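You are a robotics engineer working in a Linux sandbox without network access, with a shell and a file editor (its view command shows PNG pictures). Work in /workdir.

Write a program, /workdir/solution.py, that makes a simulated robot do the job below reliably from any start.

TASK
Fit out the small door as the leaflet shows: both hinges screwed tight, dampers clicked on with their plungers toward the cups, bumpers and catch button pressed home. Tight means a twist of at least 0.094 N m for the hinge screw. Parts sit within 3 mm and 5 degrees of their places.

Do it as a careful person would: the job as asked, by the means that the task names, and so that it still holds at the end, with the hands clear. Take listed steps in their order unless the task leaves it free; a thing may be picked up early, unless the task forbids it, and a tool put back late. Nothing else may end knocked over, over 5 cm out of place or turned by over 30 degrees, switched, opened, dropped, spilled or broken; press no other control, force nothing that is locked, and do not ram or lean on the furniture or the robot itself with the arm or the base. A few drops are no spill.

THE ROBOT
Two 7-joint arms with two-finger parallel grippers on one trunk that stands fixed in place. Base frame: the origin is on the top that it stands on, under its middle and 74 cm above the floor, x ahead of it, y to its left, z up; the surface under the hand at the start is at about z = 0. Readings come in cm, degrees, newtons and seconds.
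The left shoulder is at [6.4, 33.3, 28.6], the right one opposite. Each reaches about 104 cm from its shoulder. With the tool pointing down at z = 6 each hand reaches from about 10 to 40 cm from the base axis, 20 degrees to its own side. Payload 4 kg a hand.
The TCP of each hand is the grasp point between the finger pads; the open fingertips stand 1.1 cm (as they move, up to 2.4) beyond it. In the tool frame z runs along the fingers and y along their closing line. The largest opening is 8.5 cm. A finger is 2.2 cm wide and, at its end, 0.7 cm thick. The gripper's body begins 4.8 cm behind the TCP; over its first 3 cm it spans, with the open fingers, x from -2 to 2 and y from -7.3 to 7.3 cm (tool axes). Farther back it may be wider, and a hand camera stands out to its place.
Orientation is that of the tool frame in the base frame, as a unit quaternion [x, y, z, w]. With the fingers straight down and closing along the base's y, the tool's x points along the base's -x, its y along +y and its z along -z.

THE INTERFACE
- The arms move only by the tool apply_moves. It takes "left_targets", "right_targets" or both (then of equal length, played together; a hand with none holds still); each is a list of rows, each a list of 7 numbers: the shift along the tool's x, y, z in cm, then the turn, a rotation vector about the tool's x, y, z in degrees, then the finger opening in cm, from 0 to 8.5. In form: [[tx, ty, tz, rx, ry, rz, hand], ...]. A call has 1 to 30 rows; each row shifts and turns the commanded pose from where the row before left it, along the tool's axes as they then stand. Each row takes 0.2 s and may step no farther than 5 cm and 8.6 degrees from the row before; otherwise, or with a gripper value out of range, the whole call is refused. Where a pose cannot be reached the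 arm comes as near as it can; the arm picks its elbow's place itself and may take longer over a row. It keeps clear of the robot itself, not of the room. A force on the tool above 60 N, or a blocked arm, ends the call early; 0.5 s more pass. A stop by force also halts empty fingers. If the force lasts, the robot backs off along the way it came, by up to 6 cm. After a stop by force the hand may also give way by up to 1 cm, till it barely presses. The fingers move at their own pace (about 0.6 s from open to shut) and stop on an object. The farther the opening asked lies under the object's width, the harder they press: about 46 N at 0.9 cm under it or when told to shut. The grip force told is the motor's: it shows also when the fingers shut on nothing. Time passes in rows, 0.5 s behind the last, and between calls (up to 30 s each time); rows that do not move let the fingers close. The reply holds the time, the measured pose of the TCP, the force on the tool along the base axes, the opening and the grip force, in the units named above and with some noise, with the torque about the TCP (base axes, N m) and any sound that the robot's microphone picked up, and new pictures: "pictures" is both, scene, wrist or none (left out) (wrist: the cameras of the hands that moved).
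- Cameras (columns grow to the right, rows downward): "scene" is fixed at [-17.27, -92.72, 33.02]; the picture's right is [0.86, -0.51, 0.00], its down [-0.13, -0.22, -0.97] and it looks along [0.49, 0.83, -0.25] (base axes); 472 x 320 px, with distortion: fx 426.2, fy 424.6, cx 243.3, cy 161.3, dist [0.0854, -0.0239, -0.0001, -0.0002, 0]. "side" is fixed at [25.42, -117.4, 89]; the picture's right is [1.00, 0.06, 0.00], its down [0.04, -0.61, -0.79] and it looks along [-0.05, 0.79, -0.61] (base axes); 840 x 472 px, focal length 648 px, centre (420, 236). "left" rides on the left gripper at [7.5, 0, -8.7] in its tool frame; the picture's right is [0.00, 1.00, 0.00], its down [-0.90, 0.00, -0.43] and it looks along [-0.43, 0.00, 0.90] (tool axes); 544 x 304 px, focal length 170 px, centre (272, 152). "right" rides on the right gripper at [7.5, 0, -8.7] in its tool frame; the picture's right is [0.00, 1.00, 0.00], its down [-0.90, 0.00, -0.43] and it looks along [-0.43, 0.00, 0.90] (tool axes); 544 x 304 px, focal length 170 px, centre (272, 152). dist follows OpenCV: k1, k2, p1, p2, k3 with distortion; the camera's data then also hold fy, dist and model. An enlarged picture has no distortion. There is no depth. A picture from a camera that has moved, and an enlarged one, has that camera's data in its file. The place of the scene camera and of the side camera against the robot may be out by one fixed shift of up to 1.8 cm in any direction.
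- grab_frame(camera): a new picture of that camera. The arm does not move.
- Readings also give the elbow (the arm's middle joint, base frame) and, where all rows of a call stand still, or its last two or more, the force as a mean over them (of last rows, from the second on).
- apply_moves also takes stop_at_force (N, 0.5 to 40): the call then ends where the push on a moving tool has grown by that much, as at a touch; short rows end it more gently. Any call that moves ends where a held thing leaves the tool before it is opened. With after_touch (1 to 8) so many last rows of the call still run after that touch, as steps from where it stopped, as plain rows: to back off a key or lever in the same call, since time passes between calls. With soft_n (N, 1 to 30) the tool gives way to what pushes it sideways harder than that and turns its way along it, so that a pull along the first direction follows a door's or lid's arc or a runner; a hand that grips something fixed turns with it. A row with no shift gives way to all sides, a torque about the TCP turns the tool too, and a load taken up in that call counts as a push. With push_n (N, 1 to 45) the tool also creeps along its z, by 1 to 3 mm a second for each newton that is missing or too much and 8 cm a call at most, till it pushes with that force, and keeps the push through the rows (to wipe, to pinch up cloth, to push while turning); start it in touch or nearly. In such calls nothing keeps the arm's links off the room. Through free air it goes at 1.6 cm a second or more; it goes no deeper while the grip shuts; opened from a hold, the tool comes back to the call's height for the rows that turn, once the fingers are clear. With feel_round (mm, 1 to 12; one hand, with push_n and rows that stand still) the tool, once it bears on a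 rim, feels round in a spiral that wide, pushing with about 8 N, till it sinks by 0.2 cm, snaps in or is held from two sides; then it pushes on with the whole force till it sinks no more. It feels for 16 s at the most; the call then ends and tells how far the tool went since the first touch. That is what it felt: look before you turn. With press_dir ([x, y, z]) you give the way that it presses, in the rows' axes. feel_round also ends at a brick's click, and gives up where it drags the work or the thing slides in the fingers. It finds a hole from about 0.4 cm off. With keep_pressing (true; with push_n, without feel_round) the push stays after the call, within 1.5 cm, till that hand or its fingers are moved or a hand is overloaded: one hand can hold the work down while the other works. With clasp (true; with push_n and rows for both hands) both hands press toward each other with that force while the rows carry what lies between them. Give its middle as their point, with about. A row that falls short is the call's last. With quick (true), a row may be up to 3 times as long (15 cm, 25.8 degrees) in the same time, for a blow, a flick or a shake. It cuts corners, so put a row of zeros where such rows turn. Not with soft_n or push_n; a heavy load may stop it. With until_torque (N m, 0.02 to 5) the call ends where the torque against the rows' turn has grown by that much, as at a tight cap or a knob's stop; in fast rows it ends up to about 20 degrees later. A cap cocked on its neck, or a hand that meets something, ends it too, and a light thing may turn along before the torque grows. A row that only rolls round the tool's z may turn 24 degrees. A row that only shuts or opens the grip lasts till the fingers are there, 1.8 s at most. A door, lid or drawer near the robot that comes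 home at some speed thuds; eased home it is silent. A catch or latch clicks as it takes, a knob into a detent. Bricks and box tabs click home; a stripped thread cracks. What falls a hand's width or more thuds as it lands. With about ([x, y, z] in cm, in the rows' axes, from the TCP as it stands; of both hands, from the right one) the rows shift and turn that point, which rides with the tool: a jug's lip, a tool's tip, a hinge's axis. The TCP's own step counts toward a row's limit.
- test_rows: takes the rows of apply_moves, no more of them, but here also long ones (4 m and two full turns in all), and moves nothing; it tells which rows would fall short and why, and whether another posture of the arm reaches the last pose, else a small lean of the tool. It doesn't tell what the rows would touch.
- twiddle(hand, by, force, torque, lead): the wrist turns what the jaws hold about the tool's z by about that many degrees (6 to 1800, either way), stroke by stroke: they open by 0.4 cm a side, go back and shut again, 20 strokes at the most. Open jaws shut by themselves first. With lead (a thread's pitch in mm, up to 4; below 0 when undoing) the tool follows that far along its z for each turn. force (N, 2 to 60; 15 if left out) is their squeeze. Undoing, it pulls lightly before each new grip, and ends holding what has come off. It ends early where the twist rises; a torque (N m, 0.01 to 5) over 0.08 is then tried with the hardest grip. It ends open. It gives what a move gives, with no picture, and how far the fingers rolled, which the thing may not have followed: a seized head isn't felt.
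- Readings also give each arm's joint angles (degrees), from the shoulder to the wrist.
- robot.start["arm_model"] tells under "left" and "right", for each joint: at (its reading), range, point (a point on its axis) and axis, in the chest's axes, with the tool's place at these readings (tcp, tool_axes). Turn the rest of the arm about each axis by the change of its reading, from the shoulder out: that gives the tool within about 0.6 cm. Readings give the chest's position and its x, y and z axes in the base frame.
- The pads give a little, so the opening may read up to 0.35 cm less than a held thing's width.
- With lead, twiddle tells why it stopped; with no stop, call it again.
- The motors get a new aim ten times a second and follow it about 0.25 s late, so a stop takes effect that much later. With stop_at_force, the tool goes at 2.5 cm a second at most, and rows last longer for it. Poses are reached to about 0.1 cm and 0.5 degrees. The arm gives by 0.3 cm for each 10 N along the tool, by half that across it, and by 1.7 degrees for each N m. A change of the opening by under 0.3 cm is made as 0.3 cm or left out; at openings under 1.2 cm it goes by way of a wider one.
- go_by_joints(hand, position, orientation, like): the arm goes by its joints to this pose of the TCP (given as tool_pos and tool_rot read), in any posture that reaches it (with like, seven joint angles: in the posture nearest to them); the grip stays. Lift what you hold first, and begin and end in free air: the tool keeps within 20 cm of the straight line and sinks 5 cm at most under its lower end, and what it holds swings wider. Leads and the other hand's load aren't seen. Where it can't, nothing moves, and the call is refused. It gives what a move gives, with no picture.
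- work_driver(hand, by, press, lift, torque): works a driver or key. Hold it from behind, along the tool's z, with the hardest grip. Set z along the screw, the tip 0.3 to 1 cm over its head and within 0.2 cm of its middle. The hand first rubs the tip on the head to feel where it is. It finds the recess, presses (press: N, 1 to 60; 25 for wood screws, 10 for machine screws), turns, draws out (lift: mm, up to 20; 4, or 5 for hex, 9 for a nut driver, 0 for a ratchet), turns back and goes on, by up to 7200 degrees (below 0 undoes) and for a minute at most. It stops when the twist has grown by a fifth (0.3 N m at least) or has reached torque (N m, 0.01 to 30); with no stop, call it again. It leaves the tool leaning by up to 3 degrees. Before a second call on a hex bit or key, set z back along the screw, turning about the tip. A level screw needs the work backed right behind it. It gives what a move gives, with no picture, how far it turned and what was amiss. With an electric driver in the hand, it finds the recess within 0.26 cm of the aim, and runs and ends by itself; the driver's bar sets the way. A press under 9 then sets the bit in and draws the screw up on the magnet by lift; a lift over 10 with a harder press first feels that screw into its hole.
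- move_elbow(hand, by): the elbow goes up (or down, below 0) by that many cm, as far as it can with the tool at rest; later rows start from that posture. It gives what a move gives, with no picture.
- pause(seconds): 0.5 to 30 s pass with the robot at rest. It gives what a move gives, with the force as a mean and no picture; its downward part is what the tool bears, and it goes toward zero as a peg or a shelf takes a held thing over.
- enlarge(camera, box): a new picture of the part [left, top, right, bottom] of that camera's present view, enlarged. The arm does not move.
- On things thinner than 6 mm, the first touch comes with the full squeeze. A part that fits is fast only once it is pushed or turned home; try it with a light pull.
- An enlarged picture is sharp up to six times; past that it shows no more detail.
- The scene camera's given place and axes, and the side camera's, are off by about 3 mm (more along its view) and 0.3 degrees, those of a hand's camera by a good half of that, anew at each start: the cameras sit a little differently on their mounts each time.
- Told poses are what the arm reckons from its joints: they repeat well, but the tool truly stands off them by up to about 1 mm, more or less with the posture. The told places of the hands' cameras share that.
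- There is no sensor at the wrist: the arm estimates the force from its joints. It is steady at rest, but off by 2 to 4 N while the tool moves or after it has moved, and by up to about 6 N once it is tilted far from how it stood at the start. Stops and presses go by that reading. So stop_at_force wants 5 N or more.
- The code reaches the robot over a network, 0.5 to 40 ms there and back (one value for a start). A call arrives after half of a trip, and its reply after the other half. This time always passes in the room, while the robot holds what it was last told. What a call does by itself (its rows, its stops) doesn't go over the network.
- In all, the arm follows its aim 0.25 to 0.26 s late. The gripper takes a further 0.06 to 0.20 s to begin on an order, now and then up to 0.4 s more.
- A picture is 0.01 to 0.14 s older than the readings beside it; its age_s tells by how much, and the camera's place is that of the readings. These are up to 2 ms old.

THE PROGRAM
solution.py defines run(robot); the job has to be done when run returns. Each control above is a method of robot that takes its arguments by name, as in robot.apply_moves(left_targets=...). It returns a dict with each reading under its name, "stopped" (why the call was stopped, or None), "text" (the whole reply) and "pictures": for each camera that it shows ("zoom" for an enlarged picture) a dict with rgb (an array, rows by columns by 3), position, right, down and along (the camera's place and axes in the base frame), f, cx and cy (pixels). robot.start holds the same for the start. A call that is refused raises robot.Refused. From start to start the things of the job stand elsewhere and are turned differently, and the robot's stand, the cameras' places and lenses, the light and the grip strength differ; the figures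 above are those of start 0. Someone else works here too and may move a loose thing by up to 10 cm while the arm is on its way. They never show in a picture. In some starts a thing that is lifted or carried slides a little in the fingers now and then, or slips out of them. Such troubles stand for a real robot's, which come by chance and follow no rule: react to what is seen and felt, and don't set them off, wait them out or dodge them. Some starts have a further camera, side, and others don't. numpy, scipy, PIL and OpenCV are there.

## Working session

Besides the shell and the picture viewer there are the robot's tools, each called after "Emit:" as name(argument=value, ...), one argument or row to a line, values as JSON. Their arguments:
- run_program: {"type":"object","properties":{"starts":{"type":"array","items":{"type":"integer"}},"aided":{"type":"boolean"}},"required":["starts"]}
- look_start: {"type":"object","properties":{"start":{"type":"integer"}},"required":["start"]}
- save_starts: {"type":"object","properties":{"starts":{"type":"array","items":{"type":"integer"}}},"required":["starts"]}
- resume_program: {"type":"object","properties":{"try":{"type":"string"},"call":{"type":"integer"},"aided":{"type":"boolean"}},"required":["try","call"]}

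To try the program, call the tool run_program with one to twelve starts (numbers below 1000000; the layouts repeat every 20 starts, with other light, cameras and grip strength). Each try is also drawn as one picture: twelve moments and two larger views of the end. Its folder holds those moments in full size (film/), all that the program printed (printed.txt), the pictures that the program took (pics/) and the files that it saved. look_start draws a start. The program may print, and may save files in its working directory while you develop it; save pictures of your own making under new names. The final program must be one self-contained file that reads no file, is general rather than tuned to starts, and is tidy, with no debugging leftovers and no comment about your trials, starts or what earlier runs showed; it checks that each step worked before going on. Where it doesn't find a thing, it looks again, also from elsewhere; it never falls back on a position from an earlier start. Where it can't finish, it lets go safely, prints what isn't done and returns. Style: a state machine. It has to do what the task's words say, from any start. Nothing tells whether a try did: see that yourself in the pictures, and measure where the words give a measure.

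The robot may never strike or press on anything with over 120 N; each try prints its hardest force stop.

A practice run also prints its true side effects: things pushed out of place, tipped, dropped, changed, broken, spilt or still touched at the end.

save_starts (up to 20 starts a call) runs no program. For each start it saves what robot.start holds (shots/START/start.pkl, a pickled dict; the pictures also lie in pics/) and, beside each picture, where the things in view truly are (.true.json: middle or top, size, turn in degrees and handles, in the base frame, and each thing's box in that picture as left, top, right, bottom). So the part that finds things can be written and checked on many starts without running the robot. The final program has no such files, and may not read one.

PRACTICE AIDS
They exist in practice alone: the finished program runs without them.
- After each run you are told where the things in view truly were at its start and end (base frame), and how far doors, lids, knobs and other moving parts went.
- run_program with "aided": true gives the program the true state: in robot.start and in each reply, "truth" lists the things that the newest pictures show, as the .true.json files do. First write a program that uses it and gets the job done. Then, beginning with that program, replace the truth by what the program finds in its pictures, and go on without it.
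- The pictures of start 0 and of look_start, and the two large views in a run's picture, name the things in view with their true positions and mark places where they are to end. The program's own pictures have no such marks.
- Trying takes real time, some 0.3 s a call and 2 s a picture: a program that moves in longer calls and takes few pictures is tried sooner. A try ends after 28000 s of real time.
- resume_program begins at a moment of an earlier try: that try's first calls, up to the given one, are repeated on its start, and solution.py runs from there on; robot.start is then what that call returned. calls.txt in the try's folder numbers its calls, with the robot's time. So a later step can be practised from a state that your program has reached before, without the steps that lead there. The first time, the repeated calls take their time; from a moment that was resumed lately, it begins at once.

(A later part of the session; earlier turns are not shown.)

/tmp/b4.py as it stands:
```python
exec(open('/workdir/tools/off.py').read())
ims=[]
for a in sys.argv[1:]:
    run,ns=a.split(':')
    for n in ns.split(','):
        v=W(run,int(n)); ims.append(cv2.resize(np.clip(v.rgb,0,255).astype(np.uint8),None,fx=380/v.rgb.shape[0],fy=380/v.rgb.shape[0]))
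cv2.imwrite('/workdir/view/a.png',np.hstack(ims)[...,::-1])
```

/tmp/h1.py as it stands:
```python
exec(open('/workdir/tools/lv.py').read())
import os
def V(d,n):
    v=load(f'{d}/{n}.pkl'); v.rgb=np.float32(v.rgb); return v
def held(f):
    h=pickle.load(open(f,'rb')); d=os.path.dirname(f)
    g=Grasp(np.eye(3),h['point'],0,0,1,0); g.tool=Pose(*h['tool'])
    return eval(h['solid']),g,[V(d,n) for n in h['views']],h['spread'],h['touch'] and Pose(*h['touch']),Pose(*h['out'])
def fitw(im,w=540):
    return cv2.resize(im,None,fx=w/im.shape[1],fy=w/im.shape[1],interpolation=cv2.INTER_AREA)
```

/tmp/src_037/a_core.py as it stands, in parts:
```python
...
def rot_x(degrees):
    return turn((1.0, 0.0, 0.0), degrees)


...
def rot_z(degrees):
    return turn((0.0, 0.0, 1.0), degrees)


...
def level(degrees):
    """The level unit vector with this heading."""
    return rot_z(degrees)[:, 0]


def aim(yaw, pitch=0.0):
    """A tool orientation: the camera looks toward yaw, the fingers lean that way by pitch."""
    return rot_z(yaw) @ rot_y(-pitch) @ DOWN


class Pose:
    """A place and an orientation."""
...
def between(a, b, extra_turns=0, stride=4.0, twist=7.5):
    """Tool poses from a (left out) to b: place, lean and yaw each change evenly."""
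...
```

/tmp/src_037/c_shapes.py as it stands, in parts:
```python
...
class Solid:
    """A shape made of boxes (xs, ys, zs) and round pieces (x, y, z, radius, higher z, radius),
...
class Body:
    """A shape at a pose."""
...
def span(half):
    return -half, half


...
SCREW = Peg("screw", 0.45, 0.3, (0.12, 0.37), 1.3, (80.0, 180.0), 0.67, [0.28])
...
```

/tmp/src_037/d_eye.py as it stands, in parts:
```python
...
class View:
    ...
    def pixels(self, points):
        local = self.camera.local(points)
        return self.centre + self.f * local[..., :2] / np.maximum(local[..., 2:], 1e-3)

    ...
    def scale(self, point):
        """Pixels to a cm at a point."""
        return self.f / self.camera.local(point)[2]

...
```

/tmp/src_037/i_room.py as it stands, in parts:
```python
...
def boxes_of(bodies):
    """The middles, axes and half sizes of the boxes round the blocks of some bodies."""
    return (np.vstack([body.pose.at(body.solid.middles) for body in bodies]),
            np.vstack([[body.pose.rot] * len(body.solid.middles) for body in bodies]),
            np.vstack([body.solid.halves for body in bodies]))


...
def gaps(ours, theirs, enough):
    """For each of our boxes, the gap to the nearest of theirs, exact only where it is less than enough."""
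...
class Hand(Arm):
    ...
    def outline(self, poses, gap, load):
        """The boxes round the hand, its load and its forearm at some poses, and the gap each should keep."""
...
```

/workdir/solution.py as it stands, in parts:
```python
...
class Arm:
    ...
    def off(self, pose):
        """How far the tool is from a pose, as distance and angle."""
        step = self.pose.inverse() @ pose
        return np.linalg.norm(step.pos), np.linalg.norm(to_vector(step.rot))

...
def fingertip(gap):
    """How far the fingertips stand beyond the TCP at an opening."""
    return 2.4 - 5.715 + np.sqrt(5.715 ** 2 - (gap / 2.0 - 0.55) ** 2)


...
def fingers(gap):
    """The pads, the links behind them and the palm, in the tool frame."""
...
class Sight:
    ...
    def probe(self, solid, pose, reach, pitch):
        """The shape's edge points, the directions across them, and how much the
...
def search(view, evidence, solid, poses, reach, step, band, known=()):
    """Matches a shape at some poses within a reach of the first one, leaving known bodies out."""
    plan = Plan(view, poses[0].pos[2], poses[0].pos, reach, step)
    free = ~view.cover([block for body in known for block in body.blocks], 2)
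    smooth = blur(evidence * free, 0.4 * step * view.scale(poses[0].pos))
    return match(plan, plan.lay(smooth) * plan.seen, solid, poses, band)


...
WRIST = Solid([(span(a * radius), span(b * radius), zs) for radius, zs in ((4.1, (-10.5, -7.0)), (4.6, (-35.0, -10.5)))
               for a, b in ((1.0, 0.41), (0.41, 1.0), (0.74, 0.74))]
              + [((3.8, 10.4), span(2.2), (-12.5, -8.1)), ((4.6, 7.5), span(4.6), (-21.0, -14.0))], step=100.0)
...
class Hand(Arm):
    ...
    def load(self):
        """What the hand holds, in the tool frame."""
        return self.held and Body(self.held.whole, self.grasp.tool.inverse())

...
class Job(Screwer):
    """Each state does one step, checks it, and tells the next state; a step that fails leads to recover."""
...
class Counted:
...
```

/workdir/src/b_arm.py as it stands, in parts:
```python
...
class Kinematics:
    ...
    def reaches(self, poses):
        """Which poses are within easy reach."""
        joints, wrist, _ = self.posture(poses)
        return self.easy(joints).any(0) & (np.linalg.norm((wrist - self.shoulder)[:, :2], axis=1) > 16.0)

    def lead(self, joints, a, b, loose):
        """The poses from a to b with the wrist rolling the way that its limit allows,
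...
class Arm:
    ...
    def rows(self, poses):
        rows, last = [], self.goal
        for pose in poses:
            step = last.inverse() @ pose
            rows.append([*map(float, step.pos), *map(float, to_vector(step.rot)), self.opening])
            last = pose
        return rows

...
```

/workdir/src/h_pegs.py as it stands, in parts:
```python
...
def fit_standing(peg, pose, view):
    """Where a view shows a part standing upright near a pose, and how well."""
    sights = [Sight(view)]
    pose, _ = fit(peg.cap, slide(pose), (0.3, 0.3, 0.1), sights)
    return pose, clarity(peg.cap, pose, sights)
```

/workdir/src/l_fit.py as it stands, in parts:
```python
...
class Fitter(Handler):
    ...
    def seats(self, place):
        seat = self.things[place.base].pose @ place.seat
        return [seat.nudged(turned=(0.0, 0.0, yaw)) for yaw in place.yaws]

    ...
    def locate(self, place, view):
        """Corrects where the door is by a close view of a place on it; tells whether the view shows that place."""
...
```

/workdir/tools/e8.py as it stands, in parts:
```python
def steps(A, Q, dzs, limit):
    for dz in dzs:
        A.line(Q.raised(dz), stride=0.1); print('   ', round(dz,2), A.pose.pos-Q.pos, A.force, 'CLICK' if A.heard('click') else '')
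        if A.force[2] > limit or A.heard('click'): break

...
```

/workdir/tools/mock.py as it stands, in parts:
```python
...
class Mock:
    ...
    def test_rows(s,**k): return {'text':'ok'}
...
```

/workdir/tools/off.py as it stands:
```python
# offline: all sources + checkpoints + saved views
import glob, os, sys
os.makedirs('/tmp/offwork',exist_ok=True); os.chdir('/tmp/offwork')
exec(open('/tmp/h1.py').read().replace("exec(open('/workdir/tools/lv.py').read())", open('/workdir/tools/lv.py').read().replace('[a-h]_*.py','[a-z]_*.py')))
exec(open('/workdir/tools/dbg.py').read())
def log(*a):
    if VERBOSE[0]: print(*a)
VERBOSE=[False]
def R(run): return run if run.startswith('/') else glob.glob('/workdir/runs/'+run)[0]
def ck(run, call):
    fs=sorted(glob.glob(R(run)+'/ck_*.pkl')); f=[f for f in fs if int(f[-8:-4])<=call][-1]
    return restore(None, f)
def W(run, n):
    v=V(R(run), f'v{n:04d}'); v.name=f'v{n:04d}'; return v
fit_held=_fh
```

View /workdir/view/b.png

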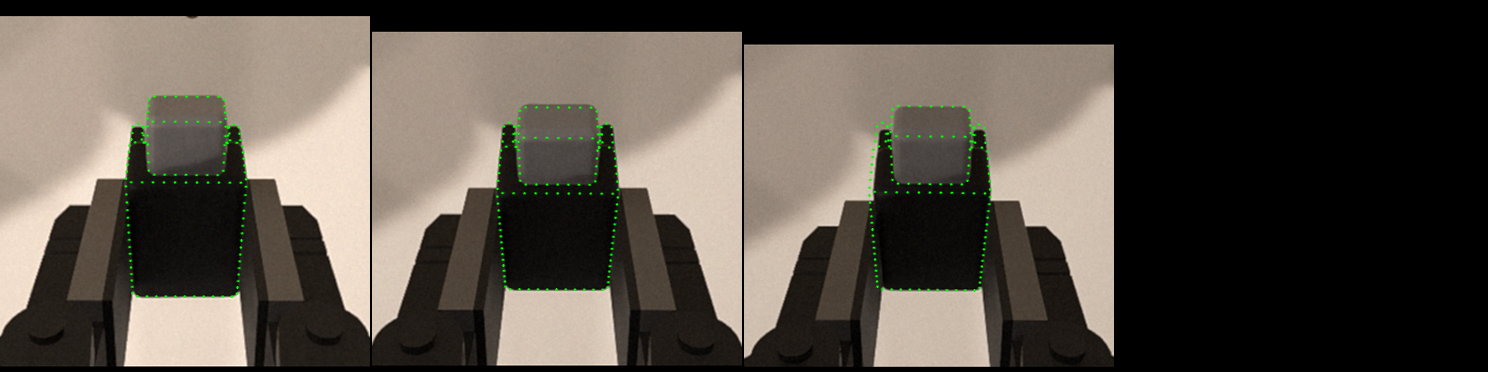

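View /workdir/view/a.png

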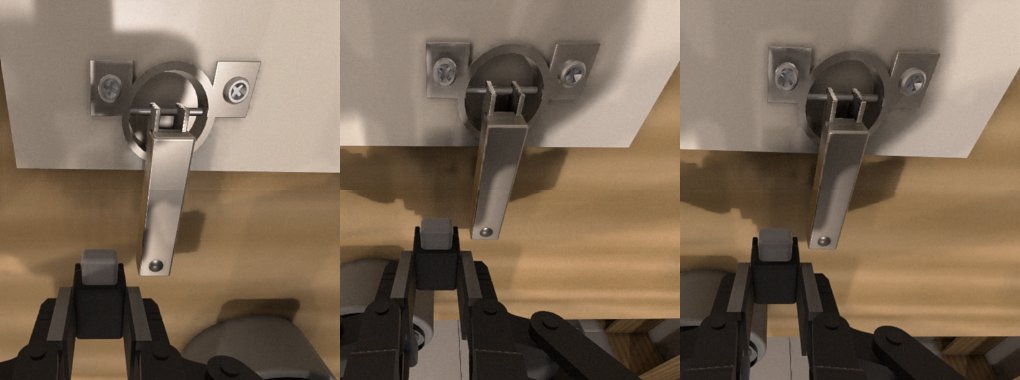

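```bash
cd /workdir; cp -r src /tmp/src_038; cp solution.py /tmp/solution_038.py; sed -n '1,84p' src/b_arm.py | grep -n "def \|class " ; grep -n "def aim" -A6 src/a_core.py; grep -n "def between" -A12 src/a_core.py
cat > tools/e19.py <<'E'
def run(robot):
    job = Job(Counted(robot)); out = []
    rng = np.random.default_rng(0)
    for hand in job.hands:
        for at in [h.kin.shoulder for h in job.hands]:
            n = 0
            for _ in range(400):
                rot = aim(rng.uniform(0, 360), rng.uniform(-50, 50)) @ rot_x(rng.choice([0, 0, -25, 25]))
                way = level(rng.uniform(-70, 70)); gap = rng.choice([0.0, 1.5, 2.7])
                ds = np.arange(20.0, 5.4, -0.5)
                poses = [Pose(np.r_[at[:2], 0.5] + d * way - rot[:, 2] * fingertip(gap), rot) for d in ds]
                if not hand.kin.reaches(poses[:1] + poses[14:15]).all(): continue
                leg = hand.kin.lead(hand.joints, hand.goal, poses[0], False)
                if leg is None or len(between(hand.goal, poses[0])) != len(leg[0]): continue
                hand.opening = float(gap)
                try: t = robot.test_rows(**{f"{hand.name}_targets": hand.rows(poses)})["text"]
                except robot.Refused as e: continue
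                out.append((hand.name, at, rot, way, gap, t)); n += 1
                if n >= 45: break
    pickle.dump(out, open('probe.pkl', 'wb'))
E
tools/mk tools/e19.py
```

```text
5:class Kinematics:
8:    def __init__(self, model, chest):
20:    def forward(self, joints):
31:    def follow(self, joints, poses):
48:    def posture(self, poses):
62:        def angle(a, b, axis):
72:    def easy(joints):
75:    def comfortable(self, joints):
79:    def reaches(self, poses):
84:    def lead(self, joints, a, b, loose):
77:def aim(yaw, pitch=0.0):
78-    """A tool orientation: the camera looks toward yaw, the fingers lean that way by pitch."""
79-    return rot_z(yaw) @ rot_y(-pitch) @ DOWN
80-
81-
82-class Pose:
83-    """A place and an orientation."""
124:def between(a, b, extra_turns=0, stride=4.0, twist=7.5):
125-    """Tool poses from a (left out) to b: place, lean and yaw each change evenly."""
126-    (lean_a, yaw_a), (lean_b, yaw_b) = lean_and_yaw(a.rot), lean_and_yaw(b.rot)
127-    yaw = wrap(yaw_b - yaw_a) + 360.0 * extra_turns
128-    angle = np.hypot(yaw, np.linalg.norm(lean_b - lean_a)) + 0.3 * np.linalg.norm(lean_b - lean_a)
129-    angle += abs(yaw) * 0.1 * min(1.0, np.linalg.norm(lean_b - lean_a) / 30.0)
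130-    count = int(np.ceil(max(np.linalg.norm(b.pos - a.pos) / stride, angle / twist, 1e-6)))
131-    return [Pose(a.pos + s * (b.pos - a.pos),
132-                 from_vector(lean_a + s * (lean_b - lean_a)) @ aim(yaw_a + s * yaw))
133-            for s in np.arange(1, count + 1) / count]
134-
135-
136-class Failed(Exception):
```

Emit:
run_program(
  starts=[91],
)

```text
start 91: the program ran to its end; ended at 13 s after 180 calls; force stops 0; side effects: none; picture: runs/039_start91/film.png
truly, at the start (base frame, cm): small door middle [29.8, 0.5, 1.0], turned -83.0 degrees; soft-close hinge middle [31.7, 33.7, 2.4], turned -85.0 degrees; soft-close hinge middle [32.4, 25.3, 2.4], turned -85.0 degrees; clip-on damper middle [21.7, 32.8, 3.7], turned -85.0 degrees; clip-on damper middle [22.5, 24.4, 3.7], turned -85.0 degrees; hinge screw middle [17.8, -40.7, 0.3], turned -153.0 degrees; hinge screw middle [11.4, -40.7, 0.3], turned -147.0 degrees; hinge screw middle [14.0, -24.7, 0.3], turned 112.0 degrees; push-in bumper middle [27.4, -18.4, 0.6], turned 30.0 degrees; push-in bumper middle [20.5, -37.2, 0.6], turned 157.0 degrees; catch button middle [29.8, -23.4, 0.8], turned -174.0 degrees; cross screwdriver middle [34.7, -31.9, 10.1], turned -88.0 degrees; electric cross screwdriver middle [34.2, -23.4, 15.9], turned -88.0 degrees; door leaflet middle [55.1, -1.9, 13.3], turned -90.0 degrees; way bar (green end pushed in: it drives in; red: o middle [33.8, -23.4, 10.8], slid to 0.5 (shut -0.5, open 0.5); electric cross screwdriver shaft middle [34.3, -23.3, 5.5], turned to 0.0 degrees (shut 0.0, open 360.0)
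truly, at the end (base frame, cm): small door middle [29.8, 0.5, 1.0], turned -83.0 degrees; soft-close hinge middle [31.7, 33.7, 2.4], turned -85.0 degrees; soft-close hinge middle [32.4, 25.3, 2.4], turned -85.0 degrees; clip-on damper middle [21.7, 32.8, 3.7], turned -85.0 degrees; clip-on damper middle [22.5, 24.4, 3.7], turned -85.0 degrees; hinge screw middle [17.8, -40.7, 0.3], turned -153.0 degrees; hinge screw middle [11.4, -40.7, 0.3], turned -147.0 degrees; hinge screw middle [14.0, -24.7, 0.3], turned 112.0 degrees; push-in bumper middle [27.4, -18.4, 0.6], turned 30.0 degrees; push-in bumper middle [20.5, -37.2, 0.6], turned 157.0 degrees; catch button middle [29.8, -23.4, 0.8], turned -174.0 degrees; cross screwdriver middle [34.7, -31.9, 10.1], turned -88.0 degrees; electric cross screwdriver middle [34.2, -23.4, 15.9], turned -88.0 degrees; door leaflet middle [55.1, -1.9, 13.3], turned -90.0 degrees; way bar (green end pushed in: it drives in; red: o middle [33.8, -23.4, 10.8], slid to 0.5 (shut -0.5, open 0.5); electric cross screwdriver shaft middle [34.3, -23.3, 5.5], turned to 0.0 degrees (shut 0.0, open 360.0)
truly, parts that move: way bar (green end pushed in: it drives in; red: o slides from -5 (shut) to 5 (open) mm: 5 at the start, 5 to 5 on the way, 5 at the end; electric cross screwdriver shaft turns from 0 (shut) to 360 (open) degrees: 0 at the start, 0 to 0 on the way, 0 at the end
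```

```bash
cd /workdir; cp /tmp/solution_038.py solution.py; cat > /tmp/p1.py <<'E'
exec(open('/workdir/tools/off.py').read())
import re
out=pickle.load(open('/workdir/runs/039_start91/probe.pkl','rb'))
j=ck('038_start91',0)
ds=np.arange(20.0,5.4,-0.5)
print(out[0][-1][:400])
rows=[]
for name,at,rot,way,gap,t in out:
    m=re.search(r'fall short: row (\d+)',t); why=re.search(r'\(row \d+: ([^;]*);',t)
    if not m: k=None
    else: k=int(m.group(1))-1
    d=ds[k] if k is not None else 5.0
    pose=Pose(np.r_[at[:2],0.5]+(d+0.25)*way-rot[:,2]*fingertip(gap),rot)
    def dist(solid):
        res=[]
        for mid,h in zip(solid.middles,solid.halves):
            g=np.array(list(product(*[np.linspace(-a,a,9) for a in h])))+mid
            P=pose.at(g); P=P[P[:,2]<33]
            res.append(np.linalg.norm(P[:,:2]-at[:2],axis=1).min() if len(P) else 99)
        return np.array(res)
    f=dist(fingers(gap)); w=dist(WRIST)
    rows.append((name,round(at[1]),why and why.group(1)[:32],d,gap,[f[:2].min(),f[2:4].min(),f[4:6].min(),f[6:8].min(),f[8],w[:3].min(),w[3:6].min(),w[6],w[7]]))
print(Counter((r[0],r[1],r[2]) for r in rows))
for name,y in product(('left','right'),(33,-33)):
    sel=[r for r in rows if r[0]==name and r[1]==y and r[2] and 'body' in r[2] and r[3]<20]
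    if sel:
        A=np.array([r[5] for r in sel]); print(name,y,len(sel),'min',A.min(0),'\n   min over parts',np.percentile(A.min(1),[0,10,50,90,100]), Counter(A.argmin(1).tolist()))
pickle.dump(rows,open('/tmp/p1.pkl','wb'))
E
python3 /tmp/p1.py
```

```text
Traceback (most recent call last):
  File "/tmp/p1.py", line 4, in <module>
    j=ck('038_start91',0)
  File "<string>", line 11, in ck
IndexError: list index out of range
```

```bash
cd /workdir; sed -i "/^j=ck/d" /tmp/p1.py; python3 /tmp/p1.py
```

```text
every row is in reach
Counter({('left', -33, "the arm would meet the robot's b"): 34, ('right', -33, "the arm would meet the robot's b"): 27, ('left', 33, "the arm would meet the robot's b"): 24, ('right', 33, "the arm would meet the robot's b"): 23, ('right', 33, 'the arm would meet the other arm'): 20, ('left', 33, None): 12, ('left', -33, 'the arm would meet the other arm'): 11, ('right', -33, 'joint 4 at its end (1 is at the '): 10, ('left', 33, 'joint 4 at its end (1 is at the '): 8, ('right', -33, None): 5, ('right', 33, None): 2, ('right', -33, 'joint 4, 7 at its end (1 is at t'): 2, ('left', 33, 'joint 6, 7 at its end (1 is at t'): 1, ('right', -33, 'joint 6, 7 at its end (1 is at t'): 1})
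```

```bash
cd /workdir; sed -i "s/\[:32\]/[:40]/" /tmp/p1.py; cat >> /tmp/p1.py <<'E'
for r in sorted([r for r in rows if (r[2] is None or 'body' in r[2]) and r[3]<20], key=lambda r:-min(r[5]))[::5]: print(r[0],r[1],r[2] and 'B',r[3],r[4],np.round(r[5],1))
E
python3 /tmp/p1.py | tail -n +3
```

```text
left 33 21 min [4.9  5.19 5.01 5.15 6.24 7.34 8.59 3.43 8.06] 
   min over parts [ 3.43  3.81  5.78  7.49 11.01] Counter({7: 6, 2: 5, 3: 4, 1: 3, 0: 2, 4: 1})
left -33 32 min [5.26 4.99 3.96 4.72 4.82 5.49 5.77 3.14 4.89] 
   min over parts [3.14 3.69 5.2  6.34 7.13] Counter({4: 12, 7: 11, 2: 4, 6: 2, 3: 1, 0: 1, 8: 1})
right 33 20 min [ 4.24  4.58  4.79  5.51  4.86  5.38  5.54 10.07  8.64] 
   min over parts [4.24 5.47 6.12 6.98 7.29] Counter({4: 10, 0: 4, 6: 3, 3: 2, 5: 1})
right -33 27 min [4.53 4.43 4.95 5.54 6.47 7.57 8.86 3.56 8.05] 
   min over parts [ 3.56  4.06  6.09  7.56 12.41] Counter({7: 7, 3: 7, 0: 5, 1: 3, 2: 3, 4: 2})
right -33 B 15.5 1.5 [14.1 13.6 12.7 12.4 12.9 15.3 16.9 14.1 16.1]
right -33 B 12.0 0.0 [11.1 10.5  8.9  7.9  7.5 10.1 11.3 12.4 12.6]
right -33 B 11.5 1.5 [10.2  9.5  7.9  7.1  7.1  9.6 10.9 14.1 16.8]
left 33 B 9.0 2.7 [ 7.3  7.   7.2  7.7  9.1 11.4 13.4 11.6 13.5]
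right -33 B 7.5 0.0 [ 7.   6.7  7.2  7.7  9.2 10.9 13.1 10.1 13.1]
right 33 B 11.0 0.0 [ 9.9 10.2  9.   9.   9.   6.9  6.5 14.8 15.6]
left -33 B 14.5 2.7 [11.4 10.7  8.5  7.2  6.4  8.6  8.5 13.2 14.2]
left -33 B 12.5 0.0 [11.9 11.1  9.4  7.9  6.2  8.5  8.1 10.4  8. ]
right 33 B 16.5 0.0 [14.2 13.4 11.3  8.2  6.1  7.6  6.7 11.4 10.4]
right 33 B 15.0 1.5 [12.3 11.7  9.4  7.4  6.   8.2  7.7 10.1  8.6]
right -33 B 9.0 2.7 [ 7.   6.6  5.9  6.3  7.5  9.1 10.5  6.7  9.1]
right 33 B 7.0 1.5 [ 5.8  6.1  6.3  6.9  8.2  9.  10.6 15.  18.2]
left -33 B 16.5 1.5 [13.2 12.7 10.2  7.4  5.7  7.3  6.6  9.   7.1]
right -33 B 6.5 1.5 [ 5.4  5.3  6.4  7.3  9.4 10.7 13.1  9.3 13.3]
left 33 B 5.5 0.0 [ 4.9  5.2  6.6  7.8 10.  10.3 12.7  8.  13. ]
right -33 B 5.5 0.0 [ 4.8  5.2  6.   7.   8.6  8.4 10.2 14.8 18.7]
left 33 None 5.0 2.7 [ 4.4  5.1  6.8  8.  10.   9.6 11.9  6.4 12.7]
left 33 None 5.0 1.5 [ 4.4  5.   6.5  7.7  9.7  9.2 11.4  5.8 12. ]
left 33 None 5.0 0.0 [4.3 4.8 5.6 6.5 8.1 7.6 9.4 4.7 8.7]
left 33 None 5.0 2.7 [ 4.2  4.9  5.8  6.9  8.6  7.8  9.6 14.6 18.9]
left 33 B 9.0 2.7 [ 7.6  8.   8.3  9.1 10.4  9.1 10.3  4.1  9.4]
left -33 B 7.0 1.5 [ 5.4  5.   4.   4.7  6.4  5.5  6.9 12.6 16.5]
left 33 B 6.0 1.5 [5.1 5.7 6.5 7.5 9.1 8.  9.7 3.8 9.3]
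right -33 B 5.5 0.0 [4.5 4.7 5.6 6.7 8.5 7.6 9.5 3.6 9.6]
```

```bash
cd /workdir; python3 - <<'E'
import pickle,re
from collections import Counter
out=pickle.load(open('runs/039_start91/probe.pkl','rb'))
c=Counter(re.sub(r'[-\d.]+(, [-\d.]+)*','N',o[-1]) for o in out)
for t,n in c.most_common(7): print(n,t[:420],'\n')
E
grep -m1 "SHORT" runs/038_start91/log.txt | cut -c130-500
```

```text
42 left hand would fall short: row N (row N: the arm would meet the robot's body; short by N cm and N degrees; no clear posture reaches the last pose from here) 

36 right hand would fall short: row N (row N: the arm would meet the robot's body; short by N cm and N degrees; no clear posture reaches the last pose from here) 

19 every row is in reach 

17 right hand would fall short: row N (row N: the arm would meet the other arm; short by N cm and N degrees; no clear posture reaches the last pose from here) 

15 left hand would fall short: row N (row N: the arm would meet the robot's body; short by N cm and N degrees; no clear posture reaches the last pose from here; it does with the tool turned by [N] degrees about the base axes) 

13 right hand would fall short: row N (row N: the arm would meet the robot's body; short by N cm and N degrees; no clear posture reaches the last pose from here; it does with the tool turned by [N] degrees about the base axes) 

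11 left hand would fall short: row N (row N: the arm would meet the other arm; short by N cm and N degrees; no clear posture reaches the last pose from here) 

 24 left hand would fall short: row 24 (row 24: the arm would meet the robot's body; short by 1.3 cm and 1.0 degrees; no clear posture reaches the last pose from here; it does with the tool turned by [-14
```

```bash
cd /workdir; grep -n "STATE TAKE_DRIVER" runs/038_start107/log.txt | head -1; awk '/STATE TAKE_DRIVER/{f=1} f' runs/038_start107/log.txt | grep -v "STATE CHOOSE\| way " | sed 's/  */ /g; s/ cpu [0-9]*//' | cut -c1-330 | grep -v "fit_standing\|heard: click$" | head -42; sed -n '120,175p' tools/dbg.py | cut -c1-220
```

```text
241:[1039 1243s] STATE TAKE_DRIVER screw 1 cpu 84
[1039 1243s] STATE TAKE_DRIVER screw 1
[1039 1243s] > pick (right screwdriver@[ 41.6 -23.2 22.6]y169.0t0.0 Fw4.2c0.0) lean [ 0. -0. 0.] yaw -101 spare [2.]
[1044 1252s] = refit (screwdriver@[ 41.6 -23.2 22.6]y169.0t0.0 v1044 .) -> 0.88
[1050 1259s] feel right [ 42.11 -22.87 20.3 ] -> None | (2,4,1;-2) (1,2,3;-2) (1,1,-4;-2)
[1052 1261s] grip right 4.22 [ 0.7 -0.7 -1.3]
[1053 1265s] lifted gap 4.22
[1053 1265s] STATE DRIVE screw 1
[1059 1270s] = find_bit (v1059 [ 0.04 -0.01 19.68]) -> [ 0.16 0.13 19.68]
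[1065 1272s] = fit_seated_hinge (v1065 [30.03 10.18 2.15]y175.9t0.0 ) -> ([29.81 10.13 2.15]y177.0t0.0 0.29)
[1072 1277s] feel right [29.95 12.56 23.9 ] -> None | (6,-3,-2;-4) (-4,0,5;-3) (-2,-2,1;-2) (-2,-2,-0;-2) (-3,-1,6;-3)
[1073 1298s] stopped work_driver the twist has grown
[1073 1298s] driver [29.83 12.57 21.88] F [ 1.6 -0.8 -6.8] gap 4.22 ['heard: click', 'turned: 0.0', 'stopped: the twist has grown']
[1076 1302s] STATE DRIVE screw 2
[1082 1304s] = find_bit (v1082 [ 0.16 0.13 19.68]) -> [ 0.18 0.11 19.68]
[1088 1306s] = fit_seated_hinge (v1088 [29.81 10.13 2.15]y177.0t0.0 ) -> ([29.82 10.17 2.15]y178.0t0.0 0.37)
[1095 1311s] feel right [29.68 7.73 23.9 ] -> None | (7,-1,1;-5) (3,-2,5;-4) (-6,-4,0;-3) (-3,4,3;-2) (-6,2,4;-4)
[1096 1335s] stopped work_driver the twist has grown
[1096 1335s] driver [29.67 7.68 21.88] F [ 0.3 1.2 -6.5] gap 4.22 ['heard: click', 'turned: 0.0', 'stopped: the twist has grown']
[1099 1338s] STATE DRIVE screw 3
[1105 1342s] = find_bit (v1105 [ 0.18 0.11 19.68]) -> [ 0.28 0.03 19.68]
[1111 1344s] = fit_seated_hinge (v1111 [29.07 -6.86 2.15]y178.9t0.0 ) -> ([29.11 -6.79 2.15]y178.1t0.0 0.28)
[1118 1349s] feel right [29.2 -4.43 23.9 ] -> None | (1,-6,5;-5) (1,-5,4;-5) (2,-6,9;-5) (-1,-7,7;-4) (2,-0,3;-4)
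[1119 1369s] stopped work_driver the twist has grown
[1119 1369s] driver [29.18 -4.2 22.39] F [ 0.8 -2.2 -6.6] gap 4.22 ['heard: click', 'turned: 0.0', 'stopped: the twist has grown']
[1122 1373s] TROUBLE screw 3 is not tight
[1122 1373s] STATE DRIVE screw 3
[1128 1376s] = find_bit (v1128 [ 0.28 0.03 19.68]) -> [ 0.3 -0.01 19.68]
[1134 1378s] = fit_seated_hinge (v1134 [29.11 -6.79 2.15]y178.1t0.0 ) -> ([29.09 -6.79 2.15]y178.0t0.0 0.28)
[1141 1384s] feel right [29.22 -4.42 22.85] -> None | (8,12,3;-3) (-2,-3,2;-4) (-3,0,0;-4) (-2,-1,-3;-4) (-0,0,-4;-4)
[1142 1440s] stopped work_driver the twist has grown
[1142 1440s] heard: click, click
[1142 1440s] driver [29.12 -3.95 22.37] F [ 2.7 0.2 -7. ] gap 4.22 ['heard: click, click', 'turned: 0.0', 'stopped: the twist has grown']
[1145 1443s] TROUBLE screw 3 is not tight
[1145 1443s] STATE DRIVE screw 3
[1151 1446s] = find_bit (v1151 [ 0.3 -0.01 19.68]) -> [ 0.44 0.03 19.68]
[1157 1448s] = fit_seated_hinge (v1157 [29.09 -6.79 2.15]y178.0t0.0 ) -> ([29.14 -6.82 2.15]y178.2t0.0 0.35)
[1164 1453s] feel right [29.21 -4.41 23.2 ] -> None | (-1,-8,5;-3) (1,-2,1;-4) (2,-3,1;-3) (-0,-4,-2;-4) (1,-7,8;-3)
[1165 1489s] stopped work_driver the twist has grown
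[1165 1489s] driver [29.13 -4.28 22.98] F [ 1.1 -0.7 -7.2] gap 4.22 ['heard: click', 'turned: 0.0', 'stopped: the twist has grown']
[1168 1492s] TROUBLE screw 3 is not tight
[1168 1492s] STATE DRIVE screw 3
[1174 1495s] = find_bit (v1174 [ 0.44 0.03 19.67]) -> [ 0.44 0.01 19.67]
    return tool, score
_pk = Handler.pick
def _pick(self, hand, thing, grasp):
    p = thing.pose @ grasp.tool
    log(' > pick', _short((hand, thing, grasp)), 'lean', lean_and_yaw(p.rot)[0].round(), 'yaw', round(lean_and_yaw(p.rot)[1]), 'spare', hand.access([p], grasp.opening, thing.ground, [thing]))
    _pk(self, hand, thing, grasp); log('   lifted gap', hand.gap)
Handler.pick = _pick
_fl = Arm.feel; STEPS = []
def _feel(self, pose, beyond, *a, **k):
    STEPS.clear(); r = _fl(self, pose, beyond, *a, **k)
    log('   feel', self.name, pose.pos, '->', _short(r), '| ' + ' '.join(STEPS[-5:]))
    return r
Arm.feel = _feel
_pl2 = Arm.play
def _play2(self, poses, **o):
    ok = _pl2(self, poses, **o); e = (self.pose.pos - poses[-1].pos) * 100
    STEPS.append(f'({e[0]:.0f},{e[1]:.0f},{e[2]:.0f};{self.force[2]:.0f})')
    if o.get('push_n'): log('   push', o['push_n'], self.pose.pos, self.force)
    return ok
Arm.play = _play2
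_gr = Arm.grip
def _grip(self, opening):
    g = _gr(self, opening)
    if opening == 0: log('   grip', self.name, g, self.force)
    return g
Arm.grip = _grip
_st = Job.step
STOP = [lambda job, state: False]
def _step(self, state):
    if state is State.CHOOSE: checkpoint(self, f'{CLOCK[0]:04d}')
    else: log('STATE', state.name, self.place and self.place.label, f'cpu {time.process_time():.0f}')
    if STOP[0](self, state): return State.END
    return _st(self, state)
Job.step = _step
_rc = Job.recover
def _recover(self, state, trouble):
    log('TROUBLE', trouble); return _rc(self, state, trouble)
Job.recover = _recover
def resumed(robot, path):
    robot = Counted(robot); now = robot.start; job = restore(robot, path)
    for h in job.hands: h.reply = now if f'{h.name}_tool_pos' in now else h.reply
    return job
trace(_G, 'find_bit')
_tk = Arm.take
def _take(self, reply):
    r = _tk(self, reply)
    if 'turned' in reply['text'] or 'twist' in reply['text'] or 'recess' in reply['text']: say(self, '   driver')
    return r
Arm.take = _take
LAB = []
TROUBLES = [0]
_rc2 = Job.recover
def _recover2(self, state, trouble):
    TROUBLES[0] += 1; return _rc2(self, state, trouble)
Job.recover = _recover2
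trace(Arm, 'tug')
```

```bash
cd /workdir; W=150 tools/lq 038_start105 885 935 | cut -c1-250; ls runs/038_start105/v09[0-3]*.png | xargs -n1 basename | tr '\n' ' '; W=150 tools/lq 038_start102 675 740 | cut -c1-250;  ls runs/038_start102/v0[67][0-9]*.png | xargs -n1 basename | tr '\n' ' '
```

```text
885 = held (v0885) shift [-0.06 -0.01 0.31] turn [-3.91 1.73 0.02] score 0.61
893 stopped apply_moves stopped in row 1 (left hand): the held thing left the tool; the commanded pose is now the measured one
893 HELD left [28.19 9.52 6.03] -> [28.2 9.53 5.89] at [28.21 9.49 6.06] [0.17 0.34] stopped in row 1 (left hand): the held thing left the tool
f0.23 894 TROUBLE the screw slipped out of the fingers
894 STATE SEEK screw 1
none9.47,1.9 none1.46,1.9 none4.,1.9 none10.92,1.9 
v0902.png v0907.png v0911.png v0915.png v0919.png v0923.png v0927.png v0931.png v0937.png f0.26 682 stopped apply_moves stopped in row 1 (left hand): the held thing left the tool; the commanded pose is now the measured one
682 HELD left [20.1 -5.29 5.99] -> [20.09 -5.31 5.86] at [20.09 -5.38 6.07] [0.22 0.3 ] stopped in row 1 (left hand): the held thing left the t
f0.28 683 TROUBLE the screw slipped out of the fingers
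683 STATE SEEK screw 3
685 stopped apply_moves stopped in row 2 (left hand): the held thing left the tool; the commanded pose is now the measured one
685 HELD left [20.09 -5.38 6.09] -> [20.09 -5.38 30. ] at [20.11 -5.47 13.16] [16.84 0.26] stopped in row 2 (left hand): the held thing left th
685 TROUBLE the left arm was held up on its way
685 STATE RETREAT screw 3
none-6.14,0. 714 = identify_small ([20.08 -4.58 1.9 ] .) -> screw80@[19.48 -4.54 2.38]y3.1t80.0
714 STATE PICK screw 3
714 > pick (right screw80@[19.48 -4.54 2.38]y3.1t80.0 Mw1.8c3.0) lean [ 0. 0. -0.] yaw -105 spare [0.31]
722 = refit (screw80@[19.48 -4.54 2.38]y3.1t80.0 v0722 .) -> 0.31
722 TROUBLE the screw is not where it was
722 STATE SEEK screw 3
733 = identify_small ([20.08 -4.57 1.9 ] .) -> screw80@[19.42 -4.49 2.38]y-5.8t80.0
733 STATE PICK screw 3
733 > pick (right screw80@[19.42 -4.49 2.38]y-5.8t80.0 Mw1.8c2.3) lean [-0. -0. 0.] yaw 90 spare [0.27]
v0694.png v0698.png v0702.png v0710.png v0714.png v0722.png v0729.png v0733.png v0741.png v0748.png v0753.png v0761.png v0765.png v0769.png v0776.png v0780.png v0784.png v0793.png 
```

```bash
cd /workdir; python3 /tmp/b4.py 038_start105:902,907 038_start102:710,714,722
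```

```text
(no output)
```

View /workdir/view/a.png

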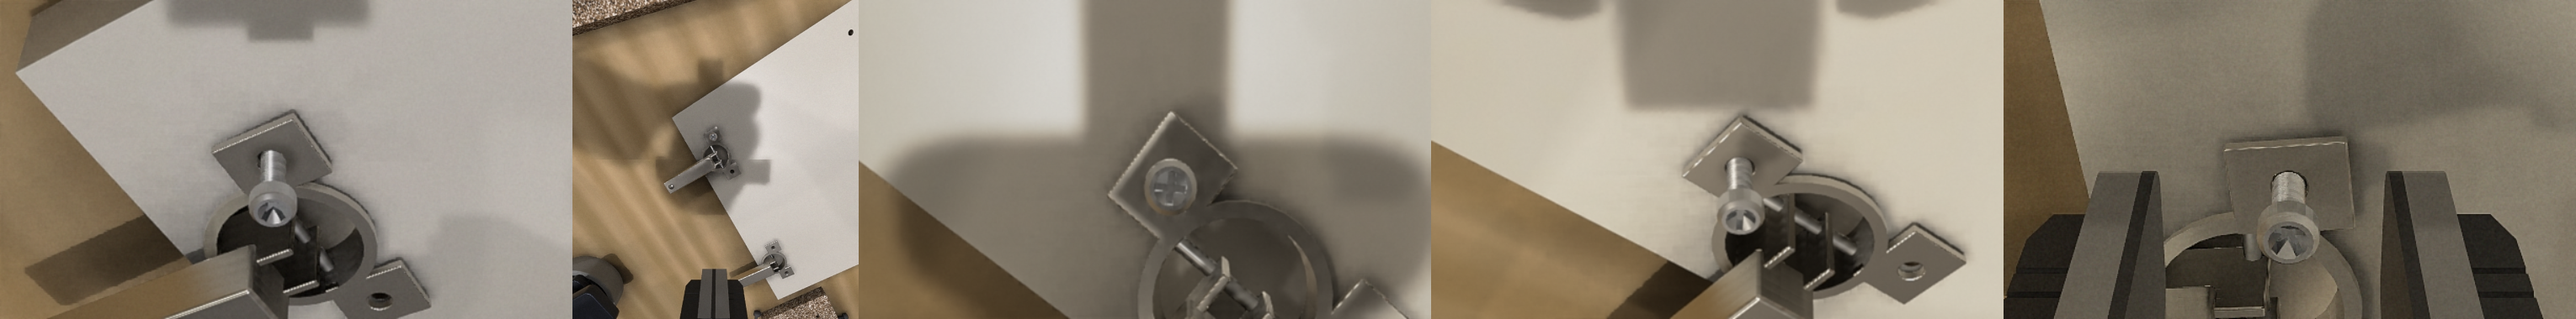

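```bash
cd /workdir; cat > /tmp/p2.py <<'E'
exec(open('/workdir/tools/off.py').read())
for run,call,ns in (('038_start105',894,(898,902,911,915)),('038_start102',700,(694,698,710,714,722,729,733)),('038_start102',800,(741,748,753))):
    j=ck(run,call)
    for n in ns:
        try: v=W(run,n)
        except Exception: continue
        out=[]
        for kind,place in j.steps[2:6]:
            j=ck(run,call); place=[p for k,p in j.steps if p.label==place.label][0]
            seat=j.seats(place)[0]; px=v.pixels(seat.pos[None])[0]
            if not (20<px[0]<v.rgb.shape[1]-20 and 20<px[1]<v.rgb.shape[0]-20): continue
            ok=j.locate(place,v); seat=j.seats(place)[0]
            p,s=fit_standing(SCREW,seat,v)
            out.append(f'{place.label} loc {ok} {s:.2f} off {(p.pos-seat.pos)[:2]} scale {v.scale(seat.pos):.0f}')
        print(run,n,' | '.join(out))
E
python3 /tmp/p2.py; grep -h "fit_standing" runs/03[5-8]*/log.txt | sed 's/.* //' | tr -d ')' | sort -n | tr '\n' ' '
```

```text
038_start105 898 screw 1 loc True 0.40 off [ 0.   -0.04] scale 55
038_start105 902 screw 1 loc True 0.25 off [ 0.   -0.09] scale 50
038_start105 911 screw 2 loc True 0.11 off [-0.25 -0.01] scale 56
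038_start105 915 screw 2 loc True 0.07 off [0.29 0.23] scale 48
038_start102 694 screw 1 loc True 0.20 off [ 0.03 -0.1 ] scale 15 | screw 2 loc True 0.12 off [ 0.14 -0.27] scale 16 | screw 3 loc True 0.23 off [ 0.02 -0.03] scale 17 | screw 4 loc True 0.12 off [ 0.15 -0.12] scale 17
038_start102 698 
038_start102 710 screw 3 loc True 0.41 off [-0.01 -0.03] scale 55
038_start102 714 screw 3 loc True 0.28 off [-0.08 -0.04] scale 50
038_start102 722 screw 3 loc True 0.29 off [-0.07 -0.03] scale 66
038_start102 729 screw 3 loc True 0.36 off [-0.02 -0.03] scale 55
038_start102 733 screw 3 loc True 0.28 off [-0.12 -0.03] scale 50
038_start102 741 screw 3 loc True 0.30 off [-0.06 -0.01] scale 70
038_start102 748 screw 3 loc True 0.42 off [-0.07 -0.02] scale 55
038_start102 753 screw 3 loc True 0.26 off [-0.11 -0.03] scale 50
0.05 0.14 0.16 0.18 0.19 0.19 0.20 0.20 0.20 0.21 0.21 0.21 0.21 0.21 0.22 0.22 0.22 0.22 0.23 0.23 0.23 0.23 0.23 0.23 0.24 0.24 0.24 0.24 0.24 0.24 0.24 0.25 0.25 0.25 0.25 0.26 0.28 0.28 0.29 0.29 0.30 0.30 0.31 0.31 0.32 0.32 0.32 0.33 0.34 0.34 0.34 0.34 0.35 0.36 0.38 0.39 0.40 0.41 0.42 0.44 0.45 0.45 0.45 0.48 0.51 
```

```bash
cd /workdir; cat > /tmp/p3.py <<'E'
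exec(open('/workdir/tools/off.py').read())
import re
out=pickle.load(open('/workdir/runs/039_start91/probe.pkl','rb'))
j=ck('038_start91',300); ds=np.arange(20.0,5.4,-0.5)
def col(r,z): return [(span(r),span(0.414*r),z),(span(0.414*r),span(r),z)]
for r1,r2,z in ((4.8,4.8,3.5),(5.2,6.0,3.5),(5.2,6.3,3.0),(5.4,6.6,3.5),(5.4,6.6,2.0)):
    S=Solid(col(r1,(0,z))+col(r2,(z,33)),step=100); err=[]
    for name,at,rot,way,gap,t in out:
        m=re.search(r'fall short: row (\d+)',t)
        if m and ('body' not in t or m.group(1)=='1'): continue
        d=ds[int(m.group(1))-1]+0.25 if m else 5.0
        h=j.left if name=='left' else j.right
        own=(h.kin.shoulder[1]*at[1]>0)
        dd=np.arange(20,4.5,-0.125)
        poses=[Pose(np.r_[at[:2],0.5]+x*way-rot[:,2]*fingertip(gap),rot) for x in dd]
        boxes,mar=h.outline(poses,gap,None)
        g=(gaps(boxes,boxes_of([Body(S,Pose(np.r_[at[:2],0],rot_z(y))) for y in (0,45)]),4).reshape(len(poses),-1)-mar)[:,:-1].min(1)
        k=np.argmax(g<0.0); err.append((own,dd[k]-d))
    e=np.array(err)
    for o in (0,1): print(r1,r2,z,'own' if o else 'other',np.percentile(e[e[:,0]==o,1],[0,5,10,25,50,75,100]))
E
python3 /tmp/p3.py
```

```text
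4.8 4.8 3.5 other [-2.25 -2.   -1.46 -1.   -0.62  1.06  2.5 ]
4.8 4.8 3.5 own [-8.12 -2.98 -2.47 -1.62 -0.12  1.    2.25]
5.2 6.0 3.5 other [-0.88 -0.54 -0.34  0.19  0.88  1.97  3.88]
5.2 6.0 3.5 own [-6.5  -1.48 -1.   -0.62  0.62  1.5   4.  ]
5.2 6.3 3.0 other [-0.62 -0.17  0.04  0.56  1.25  2.31  4.25]
5.2 6.3 3.0 own [-6.12 -1.12 -0.7  -0.25  1.    1.75  4.5 ]
5.4 6.6 3.5 other [-0.25  0.21  0.38  0.91  1.56  2.59  4.5 ]
5.4 6.6 3.5 own [-5.62 -0.75 -0.38  0.    1.25  2.    5.  ]
5.4 6.6 2.0 other [-0.25  0.21  0.62  1.    1.56  2.59  4.5 ]
5.4 6.6 2.0 own [-5.62 -0.75 -0.25  0.25  1.62  2.5   5.  ]
```

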